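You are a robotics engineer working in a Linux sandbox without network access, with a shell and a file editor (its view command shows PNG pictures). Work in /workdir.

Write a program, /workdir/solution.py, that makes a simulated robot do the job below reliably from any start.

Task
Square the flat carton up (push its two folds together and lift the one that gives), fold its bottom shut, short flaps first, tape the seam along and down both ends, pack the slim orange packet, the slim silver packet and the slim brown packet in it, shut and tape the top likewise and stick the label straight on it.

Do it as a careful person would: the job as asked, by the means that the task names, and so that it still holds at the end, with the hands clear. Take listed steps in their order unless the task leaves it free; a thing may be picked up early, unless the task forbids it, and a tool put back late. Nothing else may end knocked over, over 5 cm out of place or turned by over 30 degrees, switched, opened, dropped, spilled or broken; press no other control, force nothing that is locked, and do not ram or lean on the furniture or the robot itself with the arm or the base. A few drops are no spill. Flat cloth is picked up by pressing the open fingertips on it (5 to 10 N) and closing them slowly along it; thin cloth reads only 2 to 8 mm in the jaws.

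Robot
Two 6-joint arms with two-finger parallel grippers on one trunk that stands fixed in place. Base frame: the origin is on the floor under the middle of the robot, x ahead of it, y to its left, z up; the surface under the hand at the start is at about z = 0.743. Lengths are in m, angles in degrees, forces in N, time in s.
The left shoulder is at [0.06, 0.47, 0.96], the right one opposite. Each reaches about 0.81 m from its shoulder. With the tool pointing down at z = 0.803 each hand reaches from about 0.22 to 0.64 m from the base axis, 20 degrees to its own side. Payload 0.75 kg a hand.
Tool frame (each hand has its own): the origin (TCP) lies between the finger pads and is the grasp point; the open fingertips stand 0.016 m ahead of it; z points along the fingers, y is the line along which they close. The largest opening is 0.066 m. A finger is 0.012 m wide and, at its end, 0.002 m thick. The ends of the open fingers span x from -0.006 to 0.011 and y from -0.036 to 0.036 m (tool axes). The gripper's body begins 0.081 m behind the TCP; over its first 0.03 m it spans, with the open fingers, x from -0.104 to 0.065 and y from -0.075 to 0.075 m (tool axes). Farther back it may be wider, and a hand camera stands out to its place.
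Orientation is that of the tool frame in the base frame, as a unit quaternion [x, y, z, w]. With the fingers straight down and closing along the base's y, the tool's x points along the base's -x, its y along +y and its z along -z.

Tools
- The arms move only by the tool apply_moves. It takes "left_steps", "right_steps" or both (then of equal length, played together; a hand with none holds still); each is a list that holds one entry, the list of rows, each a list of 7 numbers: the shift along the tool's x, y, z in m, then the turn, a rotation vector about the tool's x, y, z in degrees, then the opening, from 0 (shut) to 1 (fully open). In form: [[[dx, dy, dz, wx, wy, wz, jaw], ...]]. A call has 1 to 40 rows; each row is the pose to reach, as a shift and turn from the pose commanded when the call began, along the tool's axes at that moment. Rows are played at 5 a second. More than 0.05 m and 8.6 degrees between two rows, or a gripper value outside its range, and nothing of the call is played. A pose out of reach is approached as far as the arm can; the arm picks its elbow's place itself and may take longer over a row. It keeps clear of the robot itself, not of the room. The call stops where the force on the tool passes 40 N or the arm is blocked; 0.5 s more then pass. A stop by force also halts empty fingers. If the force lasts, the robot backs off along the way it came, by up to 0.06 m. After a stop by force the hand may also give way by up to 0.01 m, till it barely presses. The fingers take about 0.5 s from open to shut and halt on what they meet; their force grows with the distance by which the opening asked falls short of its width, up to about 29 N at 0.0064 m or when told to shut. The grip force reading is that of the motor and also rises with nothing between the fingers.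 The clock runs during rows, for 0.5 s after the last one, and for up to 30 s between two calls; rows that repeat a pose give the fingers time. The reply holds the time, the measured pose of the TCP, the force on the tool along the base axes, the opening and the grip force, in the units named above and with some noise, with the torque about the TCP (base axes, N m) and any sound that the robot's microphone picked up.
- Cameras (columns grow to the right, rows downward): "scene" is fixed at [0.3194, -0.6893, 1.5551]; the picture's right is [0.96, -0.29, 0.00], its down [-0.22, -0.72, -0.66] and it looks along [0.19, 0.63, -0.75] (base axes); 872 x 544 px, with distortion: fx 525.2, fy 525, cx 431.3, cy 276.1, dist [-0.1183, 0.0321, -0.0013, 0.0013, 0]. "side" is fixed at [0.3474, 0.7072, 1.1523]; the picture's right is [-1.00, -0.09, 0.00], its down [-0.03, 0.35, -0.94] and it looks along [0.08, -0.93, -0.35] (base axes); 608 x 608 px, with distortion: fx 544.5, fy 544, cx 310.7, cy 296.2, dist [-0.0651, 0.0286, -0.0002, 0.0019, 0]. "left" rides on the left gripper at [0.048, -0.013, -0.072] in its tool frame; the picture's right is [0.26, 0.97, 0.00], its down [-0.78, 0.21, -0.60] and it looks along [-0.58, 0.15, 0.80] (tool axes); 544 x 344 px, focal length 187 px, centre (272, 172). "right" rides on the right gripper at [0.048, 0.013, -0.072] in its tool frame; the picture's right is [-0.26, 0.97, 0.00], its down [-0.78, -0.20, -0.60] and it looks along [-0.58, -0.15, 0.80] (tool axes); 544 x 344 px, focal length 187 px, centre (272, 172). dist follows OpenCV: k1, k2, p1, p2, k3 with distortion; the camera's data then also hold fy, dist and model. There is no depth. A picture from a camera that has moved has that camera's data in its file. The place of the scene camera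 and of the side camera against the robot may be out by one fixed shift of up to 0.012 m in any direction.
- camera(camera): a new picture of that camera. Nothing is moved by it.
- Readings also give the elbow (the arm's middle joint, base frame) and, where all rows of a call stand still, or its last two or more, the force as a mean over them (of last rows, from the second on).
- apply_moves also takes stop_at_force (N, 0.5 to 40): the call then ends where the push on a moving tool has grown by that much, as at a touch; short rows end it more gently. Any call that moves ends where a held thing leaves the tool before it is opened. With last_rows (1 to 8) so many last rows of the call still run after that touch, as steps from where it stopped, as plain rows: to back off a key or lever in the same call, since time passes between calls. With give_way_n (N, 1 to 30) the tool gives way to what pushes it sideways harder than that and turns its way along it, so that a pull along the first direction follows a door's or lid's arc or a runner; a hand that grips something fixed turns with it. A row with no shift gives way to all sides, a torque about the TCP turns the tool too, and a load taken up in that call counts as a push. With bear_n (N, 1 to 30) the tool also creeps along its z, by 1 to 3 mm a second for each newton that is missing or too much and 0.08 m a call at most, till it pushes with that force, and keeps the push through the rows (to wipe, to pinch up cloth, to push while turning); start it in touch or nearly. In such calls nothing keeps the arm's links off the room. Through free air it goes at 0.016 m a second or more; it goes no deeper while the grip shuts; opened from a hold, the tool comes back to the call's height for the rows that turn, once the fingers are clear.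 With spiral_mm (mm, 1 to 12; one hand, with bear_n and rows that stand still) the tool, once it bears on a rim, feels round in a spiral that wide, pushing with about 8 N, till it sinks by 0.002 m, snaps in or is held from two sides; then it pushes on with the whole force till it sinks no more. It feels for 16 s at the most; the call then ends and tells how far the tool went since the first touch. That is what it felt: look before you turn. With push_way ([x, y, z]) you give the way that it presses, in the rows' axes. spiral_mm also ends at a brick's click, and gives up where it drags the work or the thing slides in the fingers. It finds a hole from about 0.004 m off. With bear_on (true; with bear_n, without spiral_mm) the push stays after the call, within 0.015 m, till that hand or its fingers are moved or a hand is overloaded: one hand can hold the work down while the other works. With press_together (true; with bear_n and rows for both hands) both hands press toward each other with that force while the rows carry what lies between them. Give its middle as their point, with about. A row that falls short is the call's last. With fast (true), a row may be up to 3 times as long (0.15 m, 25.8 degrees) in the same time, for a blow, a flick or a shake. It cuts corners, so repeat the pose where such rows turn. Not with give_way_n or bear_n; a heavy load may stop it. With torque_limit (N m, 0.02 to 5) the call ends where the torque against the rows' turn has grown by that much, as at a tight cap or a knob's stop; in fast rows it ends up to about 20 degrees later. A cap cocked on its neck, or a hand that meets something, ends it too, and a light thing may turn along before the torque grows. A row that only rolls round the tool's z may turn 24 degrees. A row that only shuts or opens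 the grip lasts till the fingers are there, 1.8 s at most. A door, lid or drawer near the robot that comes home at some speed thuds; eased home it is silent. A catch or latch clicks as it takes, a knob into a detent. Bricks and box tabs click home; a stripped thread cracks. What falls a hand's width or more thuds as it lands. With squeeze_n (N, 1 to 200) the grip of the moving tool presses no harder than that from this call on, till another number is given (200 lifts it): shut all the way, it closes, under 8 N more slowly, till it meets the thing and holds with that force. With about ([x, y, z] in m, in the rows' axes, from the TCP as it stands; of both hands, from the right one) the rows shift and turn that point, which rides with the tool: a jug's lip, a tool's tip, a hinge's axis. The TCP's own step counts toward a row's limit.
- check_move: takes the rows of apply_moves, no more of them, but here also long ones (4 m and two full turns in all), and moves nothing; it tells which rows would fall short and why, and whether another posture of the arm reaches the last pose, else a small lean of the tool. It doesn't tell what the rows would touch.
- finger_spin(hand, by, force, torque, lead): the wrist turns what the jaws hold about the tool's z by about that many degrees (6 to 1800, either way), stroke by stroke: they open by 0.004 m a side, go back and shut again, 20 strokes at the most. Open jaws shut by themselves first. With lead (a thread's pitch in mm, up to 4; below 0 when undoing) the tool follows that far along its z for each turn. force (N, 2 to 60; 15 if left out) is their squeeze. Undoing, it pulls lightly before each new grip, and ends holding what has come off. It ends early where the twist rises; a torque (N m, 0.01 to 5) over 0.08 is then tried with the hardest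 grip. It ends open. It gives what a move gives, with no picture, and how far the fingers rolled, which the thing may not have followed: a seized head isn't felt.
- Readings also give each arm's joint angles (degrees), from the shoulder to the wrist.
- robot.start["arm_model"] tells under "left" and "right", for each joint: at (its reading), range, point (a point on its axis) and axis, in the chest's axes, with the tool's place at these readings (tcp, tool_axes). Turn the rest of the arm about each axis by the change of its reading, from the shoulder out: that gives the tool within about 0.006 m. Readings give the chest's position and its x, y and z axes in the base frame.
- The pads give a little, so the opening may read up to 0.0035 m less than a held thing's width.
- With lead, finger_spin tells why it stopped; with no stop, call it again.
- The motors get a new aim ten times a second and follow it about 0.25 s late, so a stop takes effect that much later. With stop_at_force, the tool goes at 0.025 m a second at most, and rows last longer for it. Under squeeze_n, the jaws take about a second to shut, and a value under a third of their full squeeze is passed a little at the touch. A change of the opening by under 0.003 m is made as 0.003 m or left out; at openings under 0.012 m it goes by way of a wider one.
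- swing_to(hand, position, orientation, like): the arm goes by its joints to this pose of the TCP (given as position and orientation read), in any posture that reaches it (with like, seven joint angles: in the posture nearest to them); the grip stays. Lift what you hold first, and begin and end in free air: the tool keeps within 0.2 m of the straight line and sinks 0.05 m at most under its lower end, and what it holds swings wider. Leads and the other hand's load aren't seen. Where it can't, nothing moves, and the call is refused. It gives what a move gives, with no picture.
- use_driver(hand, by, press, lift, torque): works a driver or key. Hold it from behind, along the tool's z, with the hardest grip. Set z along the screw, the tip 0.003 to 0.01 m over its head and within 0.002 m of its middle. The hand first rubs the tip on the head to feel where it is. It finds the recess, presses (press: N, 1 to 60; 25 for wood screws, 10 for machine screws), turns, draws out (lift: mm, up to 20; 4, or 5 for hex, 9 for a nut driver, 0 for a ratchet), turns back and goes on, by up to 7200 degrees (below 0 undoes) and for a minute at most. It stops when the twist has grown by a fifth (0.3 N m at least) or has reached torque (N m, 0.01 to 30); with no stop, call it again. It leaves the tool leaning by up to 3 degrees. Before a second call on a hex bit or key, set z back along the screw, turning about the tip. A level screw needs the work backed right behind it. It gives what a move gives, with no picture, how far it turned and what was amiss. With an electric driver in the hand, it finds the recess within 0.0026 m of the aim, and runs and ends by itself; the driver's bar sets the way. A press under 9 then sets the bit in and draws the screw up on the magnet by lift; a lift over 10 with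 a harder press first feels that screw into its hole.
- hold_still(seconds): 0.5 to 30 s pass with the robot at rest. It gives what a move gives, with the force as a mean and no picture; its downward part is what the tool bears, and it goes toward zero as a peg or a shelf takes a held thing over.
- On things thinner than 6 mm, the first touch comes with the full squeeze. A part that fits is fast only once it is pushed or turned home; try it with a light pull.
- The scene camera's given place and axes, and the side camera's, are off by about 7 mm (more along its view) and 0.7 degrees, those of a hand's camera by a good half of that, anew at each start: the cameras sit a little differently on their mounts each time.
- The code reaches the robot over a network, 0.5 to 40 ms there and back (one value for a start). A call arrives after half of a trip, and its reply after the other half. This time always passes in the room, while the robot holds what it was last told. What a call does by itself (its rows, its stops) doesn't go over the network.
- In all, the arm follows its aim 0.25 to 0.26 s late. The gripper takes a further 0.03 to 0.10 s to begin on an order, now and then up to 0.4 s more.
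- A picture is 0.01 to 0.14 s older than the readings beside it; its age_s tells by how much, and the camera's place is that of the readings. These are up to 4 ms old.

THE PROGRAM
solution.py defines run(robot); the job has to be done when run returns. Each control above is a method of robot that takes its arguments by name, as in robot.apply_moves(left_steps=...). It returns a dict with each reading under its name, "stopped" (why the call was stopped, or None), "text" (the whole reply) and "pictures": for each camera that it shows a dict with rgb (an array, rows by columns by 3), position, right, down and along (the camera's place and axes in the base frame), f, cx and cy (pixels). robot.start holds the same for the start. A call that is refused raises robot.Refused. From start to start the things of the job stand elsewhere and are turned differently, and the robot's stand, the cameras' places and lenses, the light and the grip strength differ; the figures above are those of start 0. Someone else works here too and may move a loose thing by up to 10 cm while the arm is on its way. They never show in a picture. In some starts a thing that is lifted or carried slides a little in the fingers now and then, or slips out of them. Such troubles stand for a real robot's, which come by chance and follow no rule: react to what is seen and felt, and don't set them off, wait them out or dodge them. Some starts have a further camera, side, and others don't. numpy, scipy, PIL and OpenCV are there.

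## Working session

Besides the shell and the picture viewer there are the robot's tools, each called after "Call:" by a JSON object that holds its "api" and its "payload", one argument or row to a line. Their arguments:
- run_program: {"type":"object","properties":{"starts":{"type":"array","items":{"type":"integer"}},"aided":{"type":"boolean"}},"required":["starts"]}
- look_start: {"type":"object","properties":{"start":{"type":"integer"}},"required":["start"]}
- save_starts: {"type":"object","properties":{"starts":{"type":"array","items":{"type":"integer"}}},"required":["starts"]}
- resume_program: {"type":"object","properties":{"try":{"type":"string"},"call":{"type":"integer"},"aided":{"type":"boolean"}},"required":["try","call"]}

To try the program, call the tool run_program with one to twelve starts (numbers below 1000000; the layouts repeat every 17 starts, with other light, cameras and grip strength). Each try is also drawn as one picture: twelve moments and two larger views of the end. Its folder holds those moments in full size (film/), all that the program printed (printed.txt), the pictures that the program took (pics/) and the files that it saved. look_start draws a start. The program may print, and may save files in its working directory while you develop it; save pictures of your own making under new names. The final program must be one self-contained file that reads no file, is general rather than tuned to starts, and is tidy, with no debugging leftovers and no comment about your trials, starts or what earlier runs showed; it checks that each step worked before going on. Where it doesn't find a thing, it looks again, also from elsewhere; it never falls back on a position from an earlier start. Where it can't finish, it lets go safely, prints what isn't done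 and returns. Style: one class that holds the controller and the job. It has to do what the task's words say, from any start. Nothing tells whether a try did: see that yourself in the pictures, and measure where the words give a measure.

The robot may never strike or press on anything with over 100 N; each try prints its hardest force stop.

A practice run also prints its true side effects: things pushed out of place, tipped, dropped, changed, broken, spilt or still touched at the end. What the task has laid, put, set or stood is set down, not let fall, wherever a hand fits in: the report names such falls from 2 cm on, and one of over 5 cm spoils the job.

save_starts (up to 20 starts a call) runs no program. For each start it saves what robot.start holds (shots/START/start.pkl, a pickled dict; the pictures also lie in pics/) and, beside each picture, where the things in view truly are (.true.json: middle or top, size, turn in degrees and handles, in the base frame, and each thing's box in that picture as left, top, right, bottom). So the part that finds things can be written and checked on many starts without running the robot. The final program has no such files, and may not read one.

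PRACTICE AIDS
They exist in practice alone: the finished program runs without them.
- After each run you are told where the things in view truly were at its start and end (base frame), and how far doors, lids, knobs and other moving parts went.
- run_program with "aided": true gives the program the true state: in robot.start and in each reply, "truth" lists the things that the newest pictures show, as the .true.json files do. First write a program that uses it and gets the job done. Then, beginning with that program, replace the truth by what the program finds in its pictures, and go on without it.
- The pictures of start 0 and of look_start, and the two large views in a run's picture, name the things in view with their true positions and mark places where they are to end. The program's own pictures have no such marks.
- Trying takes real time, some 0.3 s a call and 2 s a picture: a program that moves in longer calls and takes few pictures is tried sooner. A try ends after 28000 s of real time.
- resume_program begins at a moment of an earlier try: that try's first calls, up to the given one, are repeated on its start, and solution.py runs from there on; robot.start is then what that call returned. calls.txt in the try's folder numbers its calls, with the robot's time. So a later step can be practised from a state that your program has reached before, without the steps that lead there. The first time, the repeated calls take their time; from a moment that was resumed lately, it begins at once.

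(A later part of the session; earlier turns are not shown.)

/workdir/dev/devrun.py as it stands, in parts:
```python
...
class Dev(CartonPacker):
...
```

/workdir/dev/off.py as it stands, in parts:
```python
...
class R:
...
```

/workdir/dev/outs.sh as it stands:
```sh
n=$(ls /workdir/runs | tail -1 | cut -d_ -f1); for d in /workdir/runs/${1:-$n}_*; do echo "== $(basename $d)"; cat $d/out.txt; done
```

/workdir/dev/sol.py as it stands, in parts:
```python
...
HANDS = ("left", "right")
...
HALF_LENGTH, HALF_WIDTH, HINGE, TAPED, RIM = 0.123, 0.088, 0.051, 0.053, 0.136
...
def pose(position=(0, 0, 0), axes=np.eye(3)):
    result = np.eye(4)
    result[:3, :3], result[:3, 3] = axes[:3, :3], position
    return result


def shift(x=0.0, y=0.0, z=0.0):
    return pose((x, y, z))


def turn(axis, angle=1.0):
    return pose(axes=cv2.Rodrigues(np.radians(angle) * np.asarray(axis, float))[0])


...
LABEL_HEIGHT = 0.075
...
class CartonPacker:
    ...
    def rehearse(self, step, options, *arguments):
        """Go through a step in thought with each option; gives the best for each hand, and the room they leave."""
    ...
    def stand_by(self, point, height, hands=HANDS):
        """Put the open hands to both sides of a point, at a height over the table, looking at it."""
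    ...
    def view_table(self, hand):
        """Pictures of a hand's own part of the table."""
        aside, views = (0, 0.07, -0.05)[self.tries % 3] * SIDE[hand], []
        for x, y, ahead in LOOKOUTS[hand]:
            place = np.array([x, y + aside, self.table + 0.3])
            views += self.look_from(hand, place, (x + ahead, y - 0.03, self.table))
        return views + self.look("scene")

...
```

Call:
{"api": "run_program", "payload": {
  "starts": [43,44,45,46,47,49,50,51],
  "aided": true
}}

```text
start 43: the program ran to its end; ended at 1205 s after 763 calls; force stops 0; side effects: none; picture: runs/082_start43/film.png
truly, at the start (base frame, m): flat carton middle [0.421, -0.06, 0.744], turned -77.0 degrees; slim orange packet middle [0.27, 0.178, 0.754], turned -89.0 degrees; flat carton inside top [0.377, -0.07, 0.831], turned -77.0 degrees; slim silver packet middle [0.358, 0.155, 0.754], turned -100.0 degrees; slim brown packet middle [0.444, 0.211, 0.754], turned -85.0 degrees; label middle [0.55, 0.215, 0.818], turned -83.0 degrees; flat carton left bottom flap middle [0.325, -0.046, 0.751], turned to 0.0 degrees (shut 90.0, open 0.0); flat carton front bottom flap middle [0.329, -0.081, 0.744], turned to 0.0 degrees (shut 90.0, open 0.0); flat carton left wall middle [0.413, -0.026, 0.751], turned to 2.0 degrees (shut 90.0, open 0.0); label feeder middle [0.576, 0.218, 0.78], turned -83.0 degrees; flat carton back bottom flap middle [0.367, -0.247, 0.754], turned to 0.0 degrees (shut 90.0, open 0.0); flat carton back wall middle [0.458, -0.226, 0.754], turned to 178.0 degrees (shut 90.0, open 0.0); flat carton left top flap middle [0.501, -0.006, 0.751], turned to 0.0 degrees (shut 90.0, open 0.0); flat carton right bottom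 flap middle [0.379, -0.28, 0.747], turned to -0.0 degrees (shut 90.0, open 0.0); flat carton front top flap middle [0.512, -0.039, 0.744], turned to 0.0 degrees (shut 90.0, open 0.0); flat carton right wall middle [0.466, -0.26, 0.747], turned to 2.0 degrees (shut 90.0, open 0.0)
truly, at the end (base frame, m): flat carton middle [0.469, -0.004, 0.795], turned -27.0 degrees; slim orange packet middle [0.461, -0.032, 0.761], turned 153.0 degrees; flat carton inside top [0.43, -0.081, 0.75], turned -27.0 degrees; slim silver packet middle [0.398, -0.13, 0.761], turned -27.0 degrees; slim brown packet middle [0.436, -0.086, 0.761], turned -27.0 degrees; label middle [0.414, -0.116, 0.847], turned -117.0 degrees; flat carton back top flap middle [0.411, -0.12, 0.845], turned to 90.2 degrees (shut 90.0, open 0.0); flat carton back wall middle [0.391, -0.159, 0.795], turned to 90.4 degrees (shut 90.0, open 0.0); flat carton left top flap middle [0.36, -0.046, 0.842], turned to 89.9 degrees (shut 90.0, open 0.0); red tape gun middle [0.473, -0.466, 0.771], turned 22.0 degrees; flat carton front top flap middle [0.449, -0.042, 0.845], turned to 90.2 degrees (shut 90.0, open 0.0); flat carton left wall middle [0.321, -0.026, 0.795], turned to 89.6 degrees (shut 90.0, open 0.0); flat carton right top flap middle [0.5, -0.117, 0.842], turned to 89.9 degrees (shut 90.0, open 0.0); label feeder middle [0.576, 0.218, 0.78], turned -83.0 degrees; flat carton right wall middle [0.539, -0.136, 0.795], turned to 89.6 degrees (shut 90.0, open 0.0); flat carton back bottom flap middle [0.411, -0.12, 0.744], turned to 90.0 degrees (shut 90.0, open 0.0)
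truly, parts that move: flat carton left bottom flap turns from 90 (shut) to 0 (open) degrees: 0 at the start, 0 to 162.9 on the way, 89.7 at the end; flat carton front bottom flap turns from 90 (shut) to 0 (open) degrees: 0 at the start, 0 to 90.3 on the way, 90 at the end; flat carton left wall turns from 90 (shut) to 0 (open) degrees: 2 at the start, 2 to 135 on the way, 89.6 at the end; flat carton back bottom flap turns from 90 (shut) to 0 (open) degrees: 0 at the start, -1.5 to 90.3 on the way, 90 at the end; flat carton back wall turns from 90 (shut) to 0 (open) degrees: 178 at the start, 45 to 178 on the way, 90.4 at the end; flat carton left top flap turns from 90 (shut) to 0 (open) degrees: 0 at the start, 0 to 142.8 on the way, 89.9 at the end; flat carton right bottom flap turns from 90 (shut) to 0 (open) degrees: -0 at the start, -0.1 to 140.7 on the way, 89.7 at the end; flat carton front top flap turns from 90 (shut) to 0 (open) degrees: 0 at the start, -0.6 to 90.3 on the way, 90.2 at the end

start 44: the program ran to its end; ended at 1215 s after 751 calls; force stops 0; side effects: none; picture: runs/082_start44/film.png
truly, at the start (base frame, m): flat carton middle [0.363, -0.004, 0.742], turned -82.0 degrees; slim orange packet middle [0.249, 0.307, 0.752], turned 91.0 degrees; flat carton inside top [0.319, -0.01, 0.829], turned -82.0 degrees; slim silver packet middle [0.355, 0.239, 0.752], turned -92.0 degrees; slim brown packet middle [0.442, 0.243, 0.752], turned -85.0 degrees; label middle [0.538, 0.274, 0.815], turned -69.0 degrees; flat carton left wall middle [0.358, 0.031, 0.749], turned to 2.0 degrees (shut 90.0, open 0.0); flat carton left bottom flap middle [0.269, 0.018, 0.749], turned to 0.0 degrees (shut 90.0, open 0.0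); flat carton front bottom flap middle [0.27, -0.017, 0.742], turned to 0.0 degrees (shut 90.0, open 0.0); flat carton left top flap middle [0.447, 0.043, 0.749], turned to 0.0 degrees (shut 90.0, open 0.0); flat carton front top flap middle [0.456, 0.009, 0.742], turned to 0.0 degrees (shut 90.0, open 0.0); flat carton back wall middle [0.387, -0.172, 0.752], turned to 178.0 degrees (shut 90.0, open 0.0); flat carton back bottom flap middle [0.294, -0.186, 0.752], turned to 0.0 degrees (shut 90.0, open 0.0); flat carton back top flap middle [0.48, -0.159, 0.752], turned to 0.0 degrees (shut 90.0, open 0.0); flat carton right wall middle [0.392, -0.207, 0.745], turned to 2.0 degrees (shut 90.0, open 0.0); flat carton right bottom flap middle [0.303, -0.22, 0.745], turned to -0.0 degrees (shut 90.0, open 0.0)
truly, at the end (base frame, m): flat carton middle [0.445, -0.01, 0.792], turned -27.0 degrees; slim orange packet middle [0.461, -0.05, 0.758], turned -27.0 degrees; slim silver packet middle [0.378, -0.137, 0.759], turned -26.0 degrees; label middle [0.392, -0.12, 0.845], turned -117.0 degrees; red tape gun middle [0.45, -0.408, 0.769], turned 3.0 degrees; flat carton back top flap middle [0.388, -0.127, 0.843], turned to 90.2 degrees (shut 90.0, open 0.0); flat carton back wall middle [0.368, -0.166, 0.792], turned to 90.8 degrees (shut 90.0, open 0.0); flat carton left top flap middle [0.337, -0.052, 0.839], turned to 90.0 degrees (shut 90.0, open 0.0); flat carton front top flap middle [0.426, -0.049, 0.843], turned to 90.2 degrees (shut 90.0, open 0.0); flat carton right top flap middle [0.477, -0.124, 0.839], turned to 90.0 degrees (shut 90.0, open 0.0); flat carton left wall middle [0.298, -0.033, 0.792], turned to 89.2 degrees (shut 90.0, open 0.0); label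 feeder middle [0.563, 0.283, 0.778], turned -69.0 degrees; flat carton right wall middle [0.515, -0.143, 0.792], turned to 89.2 degrees (shut 90.0, open 0.0); flat carton back bottom flap middle [0.388, -0.127, 0.742], turned to 90.0 degrees (shut 90.0, open 0.0); flat carton left bottom flap middle [0.337, -0.052, 0.746], turned to 89.7 degrees (shut 90.0, open 0.0); flat carton front bottom flap middle [0.426, -0.049, 0.742], turned to 90.0 degrees (shut 90.0, open 0.0)
truly, parts that move: flat carton left wall turns from 90 (shut) to 0 (open) degrees: 2 at the start, 2 to 135 on the way, 89.2 at the end; flat carton left bottom flap turns from 90 (shut) to 0 (open) degrees: 0 at the start, 0 to 157.5 on the way, 89.7 at the end; flat carton front bottom flap turns from 90 (shut) to 0 (open) degrees: 0 at the start, 0 to 90.5 on the way, 90 at the end; flat carton left top flap turns from 90 (shut) to 0 (open) degrees: 0 at the start, 0 to 142.7 on the way, 90 at the end; flat carton front top flap turns from 90 (shut) to 0 (open) degrees: 0 at the start, -0.2 to 90.3 on the way, 90.2 at the end; flat carton back wall turns from 90 (shut) to 0 (open) degrees: 178 at the start, 45 to 178 on the way, 90.8 at the end; flat carton back bottom flap turns from 90 (shut) to 0 (open) degrees: 0 at the start, -0.1 to 90.4 on the way, 90 at the end; flat carton back top flap turns from 90 (shut) to 0 (open) degrees: 0 at the start, -1.9 to 90.3 on the way, 90.2 at the end

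start 45: the program ran to its end; ended at 1176 s after 751 calls; force stops 0; side effects: none; picture: runs/082_start45/film.png
truly, at the start (base frame, m): flat carton middle [0.399, -0.061, 0.748], turned -88.0 degrees; slim orange packet middle [0.342, 0.23, 0.758], turned 66.0 degrees; flat carton inside top [0.354, -0.063, 0.835], turned -88.0 degrees; slim silver packet middle [0.445, 0.169, 0.758], turned -99.0 degrees; slim brown packet middle [0.531, 0.174, 0.758], turned -94.0 degrees; label middle [0.645, 0.224, 0.822], turned -106.0 degrees; flat carton left bottom flap middle [0.308, -0.03, 0.755], turned to 0.0 degrees (shut 90.0, open 0.0); flat carton front bottom flap middle [0.305, -0.065, 0.748], turned to 0.0 degrees (shut 90.0, open 0.0); flat carton left wall middle [0.398, -0.026, 0.755], turned to 2.0 degrees (shut 90.0, open 0.0); flat carton back bottom flap middle [0.312, -0.235, 0.758], turned to 0.0 degrees (shut 90.0, open 0.0); label feeder middle [0.67, 0.217, 0.784], turned -106.0 degrees; flat carton left top flap middle [0.487, -0.023, 0.755], turned to 0.0 degrees (shut 90.0, open 0.0); flat carton back wall middle [0.406, -0.231, 0.758], turned to 178.0 degrees (shut 90.0, open 0.0); flat carton front top flap middle [0.493, -0.058, 0.748], turned to 0.0 degrees (shut 90.0, open 0.0); flat carton right bottom flap middle [0.317, -0.27, 0.751], turned to -0.0 degrees (shut 90.0, open 0.0); flat carton right wall middle [0.407, -0.266, 0.751], turned to 2.0 degrees (shut 90.0, open 0.0)
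truly, at the end (base frame, m): flat carton middle [0.439, -0.01, 0.799], turned -25.0 degrees; slim orange packet middle [0.436, -0.04, 0.765], turned -25.0 degrees; flat carton inside top [0.402, -0.088, 0.754], turned -25.0 degrees; slim silver packet middle [0.376, -0.14, 0.765], turned -25.0 degrees; slim brown packet middle [0.395, -0.084, 0.765], turned -24.0 degrees; label middle [0.39, -0.126, 0.852], turned -114.0 degrees; flat carton back top flap middle [0.387, -0.129, 0.849], turned to 90.2 degrees (shut 90.0, open 0.0); flat carton back wall middle [0.369, -0.168, 0.799], turned to 91.2 degrees (shut 90.0, open 0.0); flat carton front top flap middle [0.421, -0.049, 0.849], turned to 90.2 degrees (shut 90.0, open 0.0); flat carton left top flap middle [0.333, -0.055, 0.846], turned to 90.0 degrees (shut 90.0, open 0.0); red tape gun middle [0.485, -0.444, 0.776], turned 22.0 degrees; flat carton right top flap middle [0.475, -0.123, 0.846], turned to 90.0 degrees (shut 90.0, open 0.0); flat carton left wall middle [0.294, -0.037, 0.799], turned to 88.8 degrees (shut 90.0, open 0.0); flat carton right wall middle [0.514, -0.141, 0.799], turned to 88.8 degrees (shut 90.0, open 0.0); flat carton back bottom flap middle [0.387, -0.129, 0.748], turned to 90.0 degrees (shut 90.0, open 0.0); flat carton left bottom flap middle [0.333, -0.055, 0.752], turned to 89.7 degrees (shut 90.0, open 0.0)
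truly, parts that move: flat carton left bottom flap turns from 90 (shut) to 0 (open) degrees: 0 at the start, 0 to 151.8 on the way, 89.7 at the end; flat carton front bottom flap turns from 90 (shut) to 0 (open) degrees: 0 at the start, 0 to 90.4 on the way, 90 at the end; flat carton left wall turns from 90 (shut) to 0 (open) degrees: 2 at the start, 2 to 135 on the way, 88.8 at the end; flat carton back bottom flap turns from 90 (shut) to 0 (open) degrees: 0 at the start, -1 to 90.3 on the way, 90 at the end; flat carton left top flap turns from 90 (shut) to 0 (open) degrees: 0 at the start, 0 to 142.6 on the way, 90 at the end; flat carton back wall turns from 90 (shut) to 0 (open) degrees: 178 at the start, 45 to 178 on the way, 91.2 at the end; flat carton front top flap turns from 90 (shut) to 0 (open) degrees: 0 at the start, 0 to 90.3 on the way, 90.2 at the end; flat carton right bottom flap turns from 90 (shut) to 0 (open) degrees: -0 at the start, -0 to 149.5 on the way, 89.7 at the end

start 46: the program ran to its end; ended at 1325 s after 831 calls; force stops 0; side effects: none; picture: runs/082_start46/film.png
truly, at the start (base frame, m): flat carton middle [0.444, -0.039, 0.747], turned -61.0 degrees; slim orange packet middle [0.37, 0.209, 0.757], turned -81.0 degrees; flat carton inside top [0.405, -0.061, 0.834], turned -61.0 degrees; slim silver packet middle [0.45, 0.22, 0.757], turned -82.0 degrees; slim brown packet middle [0.545, 0.214, 0.757], turned -92.0 degrees; label middle [0.644, 0.226, 0.821], turned -93.0 degrees; flat carton left bottom flap middle [0.349, -0.052, 0.754], turned to 0.0 degrees (shut 90.0, open 0.0); flat carton front bottom flap middle [0.362, -0.085, 0.747], turned to 0.0 degrees (shut 90.0, open 0.0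); flat carton left wall middle [0.427, -0.008, 0.754], turned to 2.0 degrees (shut 90.0, open 0.0); flat carton back bottom flap middle [0.445, -0.233, 0.757], turned to 0.0 degrees (shut 90.0, open 0.0); flat carton left top flap middle [0.506, 0.036, 0.754], turned to 0.0 degrees (shut 90.0, open 0.0); flat carton back wall middle [0.527, -0.187, 0.757], turned to 178.0 degrees (shut 90.0, open 0.0); flat carton front top flap middle [0.526, 0.007, 0.747], turned to 0.0 degrees (shut 90.0, open 0.0); flat carton right bottom flap middle [0.466, -0.262, 0.75], turned to -0.0 degrees (shut 90.0, open 0.0); label feeder middle [0.67, 0.225, 0.783], turned -93.0 degrees; flat carton right wall middle [0.544, -0.218, 0.75], turned to 2.0 degrees (shut 90.0, open 0.0)
truly, at the end (base frame, m): flat carton middle [0.455, -0.01, 0.798], turned -26.0 degrees; slim orange packet middle [0.447, -0.037, 0.764], turned -26.0 degrees; flat carton inside top [0.417, -0.088, 0.753], turned -26.0 degrees; slim silver packet middle [0.398, -0.144, 0.764], turned -26.0 degrees; slim brown packet middle [0.406, -0.082, 0.764], turned -25.0 degrees; label middle [0.407, -0.124, 0.85], turned -115.0 degrees; flat carton back wall middle [0.382, -0.167, 0.798], turned to 90.8 degrees (shut 90.0, open 0.0); flat carton back top flap middle [0.4, -0.129, 0.848], turned to 90.2 degrees (shut 90.0, open 0.0); flat carton left top flap middle [0.348, -0.054, 0.845], turned to 90.0 degrees (shut 90.0, open 0.0); flat carton front top flap middle [0.436, -0.049, 0.848], turned to 90.2 degrees (shut 90.0, open 0.0); flat carton left wall middle [0.308, -0.036, 0.798], turned to 89.2 degrees (shut 90.0, open 0.0); flat carton right top flap middle [0.489, -0.123, 0.845], turned to 90.0 degrees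 (shut 90.0, open 0.0); flat carton back bottom flap middle [0.4, -0.129, 0.747], turned to 90.0 degrees (shut 90.0, open 0.0); flat carton right wall middle [0.528, -0.141, 0.798], turned to 89.2 degrees (shut 90.0, open 0.0); flat carton left bottom flap middle [0.348, -0.054, 0.751], turned to 89.7 degrees (shut 90.0, open 0.0); flat carton front bottom flap middle [0.436, -0.049, 0.747], turned to 90.0 degrees (shut 90.0, open 0.0)
truly, parts that move: flat carton left bottom flap turns from 90 (shut) to 0 (open) degrees: 0 at the start, 0 to 149.6 on the way, 89.7 at the end; flat carton front bottom flap turns from 90 (shut) to 0 (open) degrees: 0 at the start, 0 to 90.3 on the way, 90 at the end; flat carton left wall turns from 90 (shut) to 0 (open) degrees: 2 at the start, 2 to 135 on the way, 89.2 at the end; flat carton back bottom flap turns from 90 (shut) to 0 (open) degrees: 0 at the start, -1.2 to 90.3 on the way, 90 at the end; flat carton left top flap turns from 90 (shut) to 0 (open) degrees: 0 at the start, 0 to 142.7 on the way, 90 at the end; flat carton back wall turns from 90 (shut) to 0 (open) degrees: 178 at the start, 45 to 178 on the way, 90.8 at the end; flat carton front top flap turns from 90 (shut) to 0 (open) degrees: 0 at the start, 0 to 90.3 on the way, 90.2 at the end; flat carton right bottom flap turns from 90 (shut) to 0 (open) degrees: -0 at the start, -0.1 to 149.6 on the way, 89.7 at the end

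start 47: the program ran to its end; ended at 1267 s after 803 calls; force stops 0; side effects: none; picture: runs/082_start47/film.png
truly, at the start (base frame, m): flat carton middle [0.467, -0.079, 0.733], turned -74.0 degrees; slim orange packet middle [0.31, 0.198, 0.743], turned -93.0 degrees; flat carton inside top [0.424, -0.091, 0.82], turned -74.0 degrees; slim silver packet middle [0.403, 0.145, 0.743], turned -92.0 degrees; slim brown packet middle [0.494, 0.213, 0.743], turned -88.0 degrees; label middle [0.63, 0.18, 0.807], turned -56.0 degrees; flat carton left bottom flap middle [0.371, -0.069, 0.74], turned to 0.0 degrees (shut 90.0, open 0.0); flat carton front bottom flap middle [0.377, -0.104, 0.733], turned to 0.0 degrees (shut 90.0, open 0.0); flat carton left wall middle [0.458, -0.045, 0.74], turned to 2.0 degrees (shut 90.0, open 0.0); flat carton back bottom flap middle [0.422, -0.268, 0.743], turned to 0.0 degrees (shut 90.0, open 0.0); flat carton left top flap middle [0.544, -0.021, 0.74], turned to 0.0 degrees (shut 90.0, open 0.0); flat carton front top flap middle [0.557, -0.054, 0.733], turned to 0.0 degrees (shut 90.0, open 0.0); flat carton right bottom flap middle [0.435, -0.301, 0.736], turned to -0.0 degrees (shut 90.0, open 0.0); flat carton back wall middle [0.512, -0.243, 0.743], turned to 178.0 degrees (shut 90.0, open 0.0); label feeder middle [0.651, 0.194, 0.769], turned -56.0 degrees; flat carton right wall middle [0.522, -0.277, 0.736], turned to 2.0 degrees (shut 90.0, open 0.0)
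truly, at the end (base frame, m): flat carton middle [0.452, -0.003, 0.784], turned -25.0 degrees; slim orange packet middle [0.448, -0.033, 0.75], turned -25.0 degrees; flat carton inside top [0.416, -0.082, 0.739], turned -25.0 degrees; slim silver packet middle [0.399, -0.138, 0.75], turned -25.0 degrees; slim brown packet middle [0.41, -0.078, 0.75], turned -24.0 degrees; label middle [0.404, -0.118, 0.837], turned -114.0 degrees; flat carton back wall middle [0.382, -0.162, 0.784], turned to 91.1 degrees (shut 90.0, open 0.0); flat carton back top flap middle [0.4, -0.123, 0.835], turned to 90.2 degrees (shut 90.0, open 0.0); flat carton left top flap middle [0.346, -0.049, 0.831], turned to 90.0 degrees (shut 90.0, open 0.0); flat carton front top flap middle [0.434, -0.042, 0.835], turned to 90.2 degrees (shut 90.0, open 0.0); flat carton left wall middle [0.307, -0.031, 0.784], turned to 88.9 degrees (shut 90.0, open 0.0); flat carton right top flap middle [0.488, -0.116, 0.831], turned to 90.0 degrees (shut 90.0, open 0.0); flat carton left bottom flap middle [0.346, -0.049, 0.737], turned to 89.7 degrees (shut 90.0, open 0.0); flat carton back bottom flap middle [0.4, -0.123, 0.733], turned to 90.0 degrees (shut 90.0, open 0.0); flat carton right wall middle [0.528, -0.133, 0.784], turned to 88.9 degrees (shut 90.0, open 0.0); flat carton front bottom flap middle [0.434, -0.042, 0.733], turned to 90.0 degrees (shut 90.0, open 0.0)
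truly, parts that move: flat carton left bottom flap turns from 90 (shut) to 0 (open) degrees: 0 at the start, 0 to 150.7 on the way, 89.7 at the end; flat carton front bottom flap turns from 90 (shut) to 0 (open) degrees: 0 at the start, 0 to 90.4 on the way, 90 at the end; flat carton left wall turns from 90 (shut) to 0 (open) degrees: 2 at the start, 2 to 135 on the way, 88.9 at the end; flat carton back bottom flap turns from 90 (shut) to 0 (open) degrees: 0 at the start, -1.6 to 90.4 on the way, 90 at the end; flat carton left top flap turns from 90 (shut) to 0 (open) degrees: 0 at the start, 0 to 142.8 on the way, 90 at the end; flat carton front top flap turns from 90 (shut) to 0 (open) degrees: 0 at the start, -0.6 to 90.3 on the way, 90.2 at the end; flat carton right bottom flap turns from 90 (shut) to 0 (open) degrees: -0 at the start, -0 to 149.1 on the way, 89.7 at the end; flat carton back wall turns from 90 (shut) to 0 (open) degrees: 178 at the start, 45 to 178 on the way, 91.1 at the end

start 49: the program ran to its end; ended at 1214 s after 742 calls; force stops 0; side effects: none; picture: runs/082_start49/film.png
truly, at the start (base frame, m): flat carton middle [0.436, -0.034, 0.752], turned -89.0 degrees; slim orange packet middle [0.339, 0.336, 0.761], turned 85.0 degrees; flat carton inside top [0.392, -0.034, 0.838], turned -89.0 degrees; slim silver packet middle [0.407, 0.246, 0.761], turned -99.0 degrees; slim brown packet middle [0.504, 0.266, 0.761], turned -106.0 degrees; label middle [0.631, 0.202, 0.825], turned -108.0 degrees; flat carton left bottom flap middle [0.346, 0.0, 0.759], turned to 0.0 degrees (shut 90.0, open 0.0); flat carton front bottom flap middle [0.343, -0.035, 0.752], turned to 0.0 degrees (shut 90.0,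 open 0.0); flat carton left wall middle [0.436, 0.001, 0.759], turned to 2.0 degrees (shut 90.0, open 0.0); flat carton left top flap middle [0.526, 0.002, 0.759], turned to 0.0 degrees (shut 90.0, open 0.0); flat carton front top flap middle [0.53, -0.033, 0.752], turned to 0.0 degrees (shut 90.0, open 0.0); flat carton back bottom flap middle [0.345, -0.205, 0.761], turned to 0.0 degrees (shut 90.0, open 0.0); flat carton back wall middle [0.438, -0.204, 0.761], turned to 178.0 degrees (shut 90.0, open 0.0); flat carton right bottom flap middle [0.349, -0.24, 0.755], turned to -0.0 degrees (shut 90.0, open 0.0); flat carton right wall middle [0.439, -0.239, 0.755], turned to 2.0 degrees (shut 90.0, open 0.0); flat carton back top flap middle [0.532, -0.203, 0.761], turned to 0.0 degrees (shut 90.0, open 0.0)
truly, at the end (base frame, m): flat carton middle [0.462, -0.007, 0.802], turned -25.0 degrees; slim orange packet middle [0.455, -0.035, 0.769], turned 155.0 degrees; flat carton inside top [0.425, -0.086, 0.758], turned -25.0 degrees; slim silver packet middle [0.392, -0.135, 0.769], turned 155.0 degrees; slim brown packet middle [0.427, -0.087, 0.769], turned -27.0 degrees; label middle [0.411, -0.124, 0.855], turned -114.0 degrees; red tape gun middle [0.453, -0.437, 0.779], turned 25.0 degrees; flat carton back wall middle [0.389, -0.165, 0.802], turned to 90.5 degrees (shut 90.0, open 0.0); flat carton back top flap middle [0.408, -0.126, 0.853], turned to 90.2 degrees (shut 90.0, open 0.0); flat carton left top flap middle [0.354, -0.053, 0.849], turned to 89.9 degrees (shut 90.0, open 0.0); flat carton front top flap middle [0.444, -0.046, 0.853], turned to 90.2 degrees (shut 90.0, open 0.0); flat carton left wall middle [0.315, -0.035, 0.802], turned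 to 89.5 degrees (shut 90.0, open 0.0); flat carton right top flap middle [0.497, -0.12, 0.849], turned to 89.9 degrees (shut 90.0, open 0.0); flat carton left bottom flap middle [0.354, -0.053, 0.755], turned to 89.7 degrees (shut 90.0, open 0.0); flat carton back bottom flap middle [0.408, -0.126, 0.752], turned to 90.0 degrees (shut 90.0, open 0.0); flat carton right wall middle [0.536, -0.138, 0.802], turned to 89.5 degrees (shut 90.0, open 0.0)
truly, parts that move: flat carton left bottom flap turns from 90 (shut) to 0 (open) degrees: 0 at the start, 0 to 155.8 on the way, 89.7 at the end; flat carton front bottom flap turns from 90 (shut) to 0 (open) degrees: 0 at the start, 0 to 90.5 on the way, 90 at the end; flat carton left wall turns from 90 (shut) to 0 (open) degrees: 2 at the start, 2 to 135 on the way, 89.5 at the end; flat carton left top flap turns from 90 (shut) to 0 (open) degrees: 0 at the start, -0.1 to 142.9 on the way, 89.9 at the end; flat carton front top flap turns from 90 (shut) to 0 (open) degrees: 0 at the start, -0.5 to 90.3 on the way, 90.2 at the end; flat carton back bottom flap turns from 90 (shut) to 0 (open) degrees: 0 at the start, -1.6 to 90.6 on the way, 90 at the end; flat carton back wall turns from 90 (shut) to 0 (open) degrees: 178 at the start, 45 to 178 on the way, 90.5 at the end; flat carton right bottom flap turns from 90 (shut) to 0 (open) degrees: -0 at the start, -0 to 149.9 on the way, 89.9 at the end

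start 50: the program ran to its end; ended at 1187 s after 741 calls; force stops 0; side effects: none; picture: runs/082_start50/film.png
truly, at the start (base frame, m): flat carton middle [0.492, -0.123, 0.75], turned -95.0 degrees; slim orange packet middle [0.395, 0.132, 0.76], turned -93.0 degrees; flat carton inside top [0.448, -0.119, 0.837], turned -95.0 degrees; slim silver packet middle [0.48, 0.124, 0.76], turned -95.0 degrees; slim brown packet middle [0.563, 0.218, 0.76], turned 84.0 degrees; label middle [0.655, 0.123, 0.824], turned -95.0 degrees; flat carton front bottom flap middle [0.399, -0.115, 0.75], turned to 0.0 degrees (shut 90.0, open 0.0); flat carton left bottom flap middle [0.406, -0.08, 0.757], turned to 0.0 degrees (shut 90.0, open 0.0); flat carton back bottom flap middle [0.384, -0.284, 0.76], turned to 0.0 degrees (shut 90.0, open 0.0); flat carton left wall middle [0.496, -0.088, 0.757], turned to 2.0 degrees (shut 90.0, open 0.0); flat carton right bottom flap middle [0.385, -0.319, 0.753], turned to -0.0 degrees (shut 90.0, open 0.0); flat carton back wall middle [0.477, -0.292, 0.76], turned to 178.0 degrees (shut 90.0, open 0.0); flat carton right wall middle [0.474, -0.327, 0.753], turned to 2.0 degrees (shut 90.0, open 0.0); flat carton left top flap middle [0.585, -0.096, 0.757], turned to 0.0 degrees (shut 90.0, open 0.0); flat carton front top flap middle [0.586, -0.131, 0.75], turned to 0.0 degrees (shut 90.0, open 0.0); flat carton back top flap middle [0.571, -0.301, 0.76], turned to 0.0 degrees (shut 90.0, open 0.0)
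truly, at the end (base frame, m): flat carton middle [0.46, -0.006, 0.801], turned -24.0 degrees; slim orange packet middle [0.466, -0.04, 0.767], turned -24.0 degrees; flat carton inside top [0.424, -0.085, 0.756], turned -24.0 degrees; slim silver packet middle [0.406, -0.141, 0.767], turned -24.0 degrees; slim brown packet middle [0.429, -0.087, 0.767], turned 156.0 degrees; label middle [0.413, -0.12, 0.853], turned -114.0 degrees; flat carton back top flap middle [0.407, -0.126, 0.851], turned to 90.2 degrees (shut 90.0, open 0.0); flat carton back wall middle [0.389, -0.165, 0.801], turned to 90.3 degrees (shut 90.0, open 0.0); flat carton left top flap middle [0.353, -0.053, 0.847], turned to 90.4 degrees (shut 90.0, open 0.0); flat carton front top flap middle [0.442, -0.046, 0.851], turned to 90.2 degrees (shut 90.0, open 0.0); flat carton left wall middle [0.314, -0.036, 0.801], turned to 89.7 degrees (shut 90.0, open 0.0); flat carton right top flap middle [0.496, -0.118, 0.848], turned to 90.0 degrees (shut 90.0, open 0.0); flat carton back bottom flap middle [0.407, -0.126, 0.75], turned to 90.0 degrees (shut 90.0, open 0.0); flat carton right wall middle [0.536, -0.136, 0.801], turned to 89.7 degrees (shut 90.0, open 0.0); red tape gun middle [0.468, -0.552, 0.777], turned 5.0 degrees; flat carton left bottom flap middle [0.353, -0.053, 0.754], turned to 89.7 degrees (shut 90.0, open 0.0)
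truly, parts that move: flat carton front bottom flap turns from 90 (shut) to 0 (open) degrees: 0 at the start, 0 to 90.3 on the way, 90 at the end; flat carton left bottom flap turns from 90 (shut) to 0 (open) degrees: 0 at the start, 0 to 149.4 on the way, 89.7 at the end; flat carton back bottom flap turns from 90 (shut) to 0 (open) degrees: 0 at the start, -1 to 90.3 on the way, 90 at the end; flat carton left wall turns from 90 (shut) to 0 (open) degrees: 2 at the start, 2 to 135 on the way, 89.7 at the end; flat carton right bottom flap turns from 90 (shut) to 0 (open) degrees: -0 at the start, -0 to 149.9 on the way, 89.8 at the end; flat carton back wall turns from 90 (shut) to 0 (open) degrees: 178 at the start, 45 to 178 on the way, 90.3 at the end; flat carton right wall turns from 90 (shut) to 0 (open) degrees: 2 at the start, 2 to 135 on the way, 89.7 at the end; flat carton left top flap turns from 90 (shut) to 0 (open) degrees: 0 at the start, 0 to 149.1 on the way, 90.4 at the end

start 51: the program ran to its end; ended at 1229 s after 764 calls; force stops 0; side effects: none; picture: runs/082_start51/film.png
truly, at the start (base frame, m): flat carton middle [0.492, -0.134, 0.747], turned -95.0 degrees; slim orange packet middle [0.389, 0.081, 0.756], turned -105.0 degrees; flat carton inside top [0.447, -0.13, 0.833], turned -95.0 degrees; slim silver packet middle [0.479, 0.113, 0.756], turned -95.0 degrees; slim brown packet middle [0.564, 0.106, 0.756], turned -97.0 degrees; label middle [0.655, 0.112, 0.82], turned -95.0 degrees; flat carton left bottom flap middle [0.405, -0.091, 0.753], turned to 0.0 degrees (shut 90.0, open 0.0); flat carton front bottom flap middle [0.398, -0.125, 0.747], turned to 0.0 degrees (shut 90.0, open 0.0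); flat carton left wall middle [0.495, -0.099, 0.753], turned to 2.0 degrees (shut 90.0, open 0.0); flat carton back bottom flap middle [0.383, -0.295, 0.756], turned to 0.0 degrees (shut 90.0, open 0.0); flat carton right bottom flap middle [0.383, -0.33, 0.75], turned to -0.0 degrees (shut 90.0, open 0.0); flat carton back wall middle [0.476, -0.303, 0.756], turned to 178.0 degrees (shut 90.0, open 0.0); label feeder middle [0.68, 0.11, 0.782], turned -95.0 degrees; flat carton left top flap middle [0.584, -0.107, 0.753], turned to 0.0 degrees (shut 90.0, open 0.0); flat carton front top flap middle [0.585, -0.142, 0.747], turned to 0.0 degrees (shut 90.0, open 0.0); flat carton right wall middle [0.473, -0.338, 0.75], turned to 2.0 degrees (shut 90.0, open 0.0)
truly, at the end (base frame, m): flat carton middle [0.45, -0.014, 0.797], turned -26.0 degrees; slim orange packet middle [0.466, -0.055, 0.763], turned -25.0 degrees; flat carton inside top [0.413, -0.093, 0.753], turned -26.0 degrees; slim silver packet middle [0.382, -0.14, 0.763], turned -25.0 degrees; slim brown packet middle [0.416, -0.093, 0.763], turned -25.0 degrees; label middle [0.397, -0.124, 0.85], turned -115.0 degrees; flat carton back wall middle [0.375, -0.171, 0.797], turned to 90.1 degrees (shut 90.0, open 0.0); flat carton back top flap middle [0.394, -0.132, 0.848], turned to 90.2 degrees (shut 90.0, open 0.0); flat carton left top flap middle [0.342, -0.059, 0.844], turned to 89.9 degrees (shut 90.0, open 0.0); flat carton front top flap middle [0.432, -0.053, 0.848], turned to 90.2 degrees (shut 90.0, open 0.0); flat carton left wall middle [0.303, -0.04, 0.797], turned to 89.9 degrees (shut 90.0, open 0.0); flat carton right top flap middle [0.484, -0.127, 0.844], turned to 89.9 degrees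 (shut 90.0, open 0.0); flat carton back bottom flap middle [0.394, -0.132, 0.747], turned to 90.0 degrees (shut 90.0, open 0.0); flat carton right wall middle [0.523, -0.146, 0.797], turned to 89.9 degrees (shut 90.0, open 0.0); red tape gun middle [0.468, -0.56, 0.774], turned 5.0 degrees; flat carton left bottom flap middle [0.342, -0.059, 0.75], turned to 89.7 degrees (shut 90.0, open 0.0)
truly, parts that move: flat carton left bottom flap turns from 90 (shut) to 0 (open) degrees: 0 at the start, 0 to 149.4 on the way, 89.7 at the end; flat carton front bottom flap turns from 90 (shut) to 0 (open) degrees: 0 at the start, 0 to 90.3 on the way, 90 at the end; flat carton left wall turns from 90 (shut) to 0 (open) degrees: 2 at the start, 2 to 135 on the way, 89.9 at the end; flat carton back bottom flap turns from 90 (shut) to 0 (open) degrees: 0 at the start, -1.4 to 90.3 on the way, 90 at the end; flat carton right bottom flap turns from 90 (shut) to 0 (open) degrees: -0 at the start, -0 to 148.5 on the way, 89.8 at the end; flat carton back wall turns from 90 (shut) to 0 (open) degrees: 178 at the start, 45 to 178 on the way, 90.1 at the end; flat carton left top flap turns from 90 (shut) to 0 (open) degrees: 0 at the start, 0 to 142.8 on the way, 89.9 at the end; flat carton front top flap turns from 90 (shut) to 0 (open) degrees: 0 at the start, -0.2 to 90.3 on the way, 90.2 at the end
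```

```bash
cd /workdir/dev; cat brief.sh; sh brief.sh 082
```

```text
sh /workdir/dev/outs.sh $1 | grep -E "^==|^!!|^Couldn|GAVE|EXC|>>|labelled [0-9]+ True|room (-|0\.[0-2])|room \S+ (-|0\.[0-2])|^CK [0-9]+ 13" | grep -v -E "roll:[0-9]+ move heard: snap(, rip)?$" | cut -c1-190 | awk '/^== /{n=0} {n++; if(n<'${2:-16}') print}'
== 082_start43
  > pack brown 0 [(0.03, 170, 28), (0, 0, 20)] l@1307 obst room -0.0 1.0
CK 673 13:seal t 1077.6 c 0.472,0.002,0.795 y-25 t90 w90 b90,90,90,90 t90,90,90,90
  labelled 763 True score 0.93 true 2,-38,52 0
== 082_start44
CK 661 13:seal t 1080.9 c 0.451,-0.005,0.792 y-27 t90 w89 b90,90,90,90 t90,90,90,90
  labelled 751 True score 0.96 true 3,-36,52 0
== 082_start45
  > pack brown 0 [(0, 0, 24), (0, 0, 20)] l@1307 obst room -0.5 1.0
CK 661 13:seal t 1044.4 c 0.442,-0.007,0.799 y-25 t90 w89 b90,90,90,90 t90,90,90,90
  labelled 751 True score 0.85 true 5,-39,53 1
== 082_start46
   >> 429 lift:581 move heard: thud
   >> 429 lift:581 move stopped in row 6 (left hand): the held thing left the tool; the commanded pose is now the measured one
!! 429 ['pack_packet:1499', 'pack:1310', 'lift:581', 'move:511'] c 0.458,-0.001,0.798 y-24 t90 w89 b90,90,90,90 t-0,0,1,-0
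Couldn't pack the silver packet: stopped in row 6 (left hand): the held thing left the tool; the commanded pose is now the measured one
  > pack brown 0 [(0.03, 0, 24), (0, 0, 20)] l@1307 obst room -0.8 1.0
   >> 549 pack:1311 travel heard: thud
   >> 549 pack:1311 travel stopped in row 4 (left hand): the held thing left the tool; the commanded pose is now the measured one
!! 549 ['pack_packet:1499', 'pack:1311', 'travel:529'] c 0.458,-0.002,0.798 y-24 t90 w89 b90,90,90,90 t-0,0,1,-0
Couldn't pack the brown packet: stopped in row 4 (left hand): the held thing left the tool; the commanded pose is now the measured one
CK 744 13:seal t 1196.2 c 0.461,-0.003,0.798 y-24 t90 w89 b90,90,90,90 t90,90,90,90
  labelled 831 True score 0.75 true 7,-37,52 1
== 082_start47
!! 106 ['open_carton:1442'] c 0.467,-0.100,0.733 y-70 t0 w2 b0,0,-0,0 t0,0,0,0
Couldn't open the carton: the carton stays flat
!! 135 ['open_carton:1442'] c 0.472,-0.122,0.733 y-71 t0 w2 b0,-0,0,0 t0,0,0,0
Couldn't open the carton: the carton stays flat
CK 716 13:seal t 1136.2 c 0.455,-0.001,0.784 y-24 t90 w89 b90,90,90,90 t90,90,90,90
  labelled 803 True score 0.73 true 5,-38,53 1
== 082_start49
CK 652 13:seal t 1081.8 c 0.464,-0.008,0.802 y-25 t90 w90 b90,90,90,90 t90,90,90,90
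  labelled 742 True score 0.86 true 3,-41,52 1
== 082_start50
CK 654 13:seal t 1056.9 c 0.469,0.000,0.801 y-25 t90 w90 b90,90,90,90 t90,90,90,90
  > stick_label [20, 20] l@1409 q6 room 0.2 1.0
  labelled 741 True score 0.56 true 3,-37,52 0
== 082_start51
  > pack brown 0 [(0.03, 190, 28), (0, 0, 20)] l@1307 obst room -0.8 1.0
CK 677 13:seal t 1096.3 c 0.456,-0.011,0.797 y-26 t90 w90 b90,90,90,90 t90,90,90,90
  > stick_label [20, 20] l@1409 q6 room -0.0 1.0
  labelled 764 True score 0.69 true 1,-36,52 1
```

```bash
cd /workdir/dev; ./L 082_47 91 98 150; ./L 082_47 120 127 150;  ./L 082_47 149 155 150; head -3 ../runs/082_start47/out.txt | cut -c1-400; cat ou.py; grep -c "stays flat" ../runs/07[0-6]*/out.txt ../runs/082*/out.txt | grep -v ":0"
```

```text
93 open_up:854 move | l e 2,0,3 F -2,3,2 w0 | r e 1,5,3 F 1,1,4 w66 | c 0.467,-0.079,0.733 y-74 t0 w2 b0,-0,0,0 t0,-0,0,0
94 open_up:855 move | l e 1,1,1 F -2,3,1 w0 | r e 0,-0,1 F 3,0,-1 w66 | c 0.467,-0.079,0.733 y-74 t0 w2 b0,-0,0,0 t0,-0,0,0
95 open_up:856 settle | l e 1,-1,1 F 1,0,1 w0 | c 0.467,-0.079,0.733 y-74 t0 w2 b0,-0,0,0 t0,-0,0,0
96 open_up:856 settle | l e -1,0,-0 F -0,0,1 w0 | r e -1,0,-2 F -3,-1,1 w66 | c 0.467,-0.079,0.733 y-74 t0 w2 b0,-0,0,0 t0,-0,0,0
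97 open_up:856 settle | r e 2,-1,-0 F 0,-0,-2 w66 | c 0.467,-0.079,0.733 y-74 t0 w2 b0,-0,0,0 t0,-0,0,0
98 open_up:857 press | l e -16,-19,4 F -2,3,1 w0 | r e -9,40,4 F 2,0,-1 w66 | c 0.465,-0.090,0.735 y-72 t1 w2 b0,-0,0,0 t0,-0,0,0
122 open_up:854 move | l e -2,1,0 F -2,3,1 w0 | r e 10,6,27 F -11,-1,29 w64 | c 0.467,-0.100,0.733 y-70 t0 w2 b0,0,-0,0 t0,0,0,0
123 open_up:855 move | l e 0,3,1 F -2,3,1 w0 | r e 10,6,19 F 1,1,6 w66 | c 0.467,-0.100,0.733 y-70 t0 w2 b0,0,-0,0 t0,0,0,0
124 open_up:856 settle | l e 0,-2,-0 F -2,4,2 w0 | r e 1,5,-1 F 0,2,12 w65 | c 0.469,-0.100,0.738 y-71 t2 w2 b0,0,0,0 t0,0,0,0
125 open_up:856 settle | l e -1,-1,-0 F 3,-3,-2 w0 | r e -2,3,-1 F 4,3,5 w65 | c 0.471,-0.101,0.738 y-72 t2 w2 b0,0,0,0 t0,0,0,0
126 open_up:856 settle | l e -2,-0,-1 F 2,-3,-2 w0 | r e -2,0,-1 F 4,3,4 w65 | c 0.471,-0.102,0.738 y-72 t2 w2 b0,0,0,0 t0,0,0,0
127 open_up:857 press | l e -7,-7,3 F -1,6,-3 w0 | r e -6,9,0 F 4,-6,7 w66 | c 0.471,-0.103,0.738 y-72 t2 w2 b0,0,0,0 t0,0,0,0
151 open_up:854 move | l e 1,1,-0 F -2,2,2 w0 | r e 7,5,22 F -8,-0,25 w64 | c 0.472,-0.122,0.733 y-71 t0 w2 b0,-0,0,0 t0,-0,-0,0
152 open_up:855 move | l e 2,1,1 F -3,4,1 w0 | r e 3,1,11 F 1,-0,1 w66 | c 0.472,-0.122,0.733 y-71 t0 w2 b0,-0,0,0 t0,-0,-0,0
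153 open_up:856 settle | l e 1,-0,1 F -0,1,1 w0 | r e -1,5,-3 F -2,0,0 w66 | c 0.472,-0.122,0.737 y-71 t2 w2 b0,-0,0,0 t0,-0,-0,0
154 open_up:856 settle | r e -1,-3,-4 F -2,1,0 w66 | c 0.472,-0.122,0.733 y-71 t0 w2 b0,0,0,0 t0,-0,-0,0
155 open_up:856 settle | r e -0,-3,-3 F 4,0,-1 w66 | c 0.472,-0.122,0.733 y-71 t0 w2 b0,0,0,0 t0,-0,-0,0
  adjust 0.92 err 7,1,2 -0.4 0.9,-0.0,-0.1,-2.4,-2.2,-3.7 0.3,0.3,-0.5,-0.4,-1.6,0.5
CK 78 0:get_bearings t 140.2 c 0.467,-0.079,0.733 y-74 t0 w2 b0,-0,0,0 t0,-0,0,0
  label 88 err -0,1 0.0 score 0.97
import glob,re,sys,numpy as np
ok=[]
for f in sorted(glob.glob('/workdir/runs/0[5-9][0-9]_start*/log.txt')):
    run=f.split('/')[-2]
    if int(run[:3])<int(sys.argv[1]): continue
    L=[l for l in open(f) if ' open_up:' in l]; k=0
    for i,l in enumerate(L):
        if ' press ' in l:
            out=[];ws=[]
            for m in L[i:i+4]:
                if 'travel' in m: break
                g=re.search(r'l e (\S+) F (\S+) .*r e (\S+) F (\S+) .* y(-?\d+) t(\d+) w(\d+)',m); v=[np.array(eval(x.replace('-0','0'))) for x in g.groups()[:4]]; y=np.radians(int(g[5])); a=np.array([np.cos(y),np.sin(y),0])
                out.append('gap%+.0f z%+d F%.0f,%d t%s w%s%s'%((v[2]-v[0])@a,v[2][2],v[3]@a,v[3][2],g[6],g[7],' STOP' if 'stopped' in m else '')); ws.append((int(g[7]),(v[2]-v[0])@a,v[2][2]))
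            if ws[-1][0]>60 and k==0: ok.append((ws[1][0],ws[1][2],round(ws[2][1])))
            else: print(run[:3],run[9:],k,' | '.join(out[:3]),ws[-1][0])
            k+=1
print(len(ok),*['%d/%d/%d'%o for o in ok])
../runs/072_start38/out.txt:2
../runs/082_start47/out.txt:2
```

```bash
cd /workdir/dev; sed -n 1409p sol.py; cat > scanl.py <<'EOF'
from off import *
import devrun,io,contextlib
p=devrun.Dev(R(0)); p.table=.745
for x,y in ((.66,.09),(.66,.16),(.66,.27),(.54,.1),(.54,.28),(.6,.18)):
    out=[]
    for yaw in (-35,-20,0,20,38):
        p.box=pose((.42,-.085,p.table+TAPED),turn(Z,-25)); p.label=pose((x,y,p.table+.074),turn(Z,yaw))
        p.obstacles["feeder"] = (p.label @ shift(0.015, 0, -LABEL_HEIGHT / 2), np.array([0.072, 0.06, 0.04]))
        p.room=dict(left=1.,right=1.); p.why={}; p.target={k:np.array([50,14,85,0,82,50.]) for k in HANDS}; p.look=lambda *a:[]
        p.stand_by(p.box[:3,3],.24); p.view_table('left'); p.room=None
        f=io.StringIO()
        with contextlib.redirect_stdout(f): p.rehearse(p.stick_label,LABEL_GRIPS if 'LABEL_GRIPS' in globals() else (20,25,30))
        out.append(f.getvalue().strip()[14:].replace('room ','')[:-4])
    print(x,y,*out,sep=' | ')
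EOF
cd /tmp; /workdir/dev/py /workdir/dev/scanl.py
```

```text
        self.travel(left=self.label_tip(self.label, -0.09, 0.07, tilt + 15))
0.66 | 0.09 | [20, 20] l@1411 jump -0.3 | [20, 20] l@1409 q6 -0.0 | [20, 20] l@1409 q6 -0.2 | [20, 20] l@1411 jump -12.4 | [20, 20] l@1409 far -99.0
0.66 | 0.16 | [20, 20] 0.7 | [20, 20] 0.5 | [20, 20] 0.7 | [20, 20] l@1409 q6 0.3 | [20, 20] l@1409 far -99.0
0.66 | 0.27 | [20, 20] 0.9 | [20, 20] l@1414 q4 -0.1 | [20, 20] 0.9 | [20, 20] 0.9 | [20, 20] 0.9
0.54 | 0.1 | [20, 20] l@1414 q4 -0.0 | [20, 20] 0.9 | [20, 20] 0.9 | [20, 20] 0.9 | [30, 20] l@1411 q2 -0.6
0.54 | 0.28 | [20, 20] 0.9 | [20, 20] l@1414 q4 -0.2 | [20, 20] 0.9 | [20, 20] 0.9 | [20, 20] 0.9
0.6 | 0.18 | [20, 20] l@1414 q4 0.5 | [20, 20] 0.6 | [20, 20] 0.9 | [20, 20] 0.9 | [20, 20] 0.9
```

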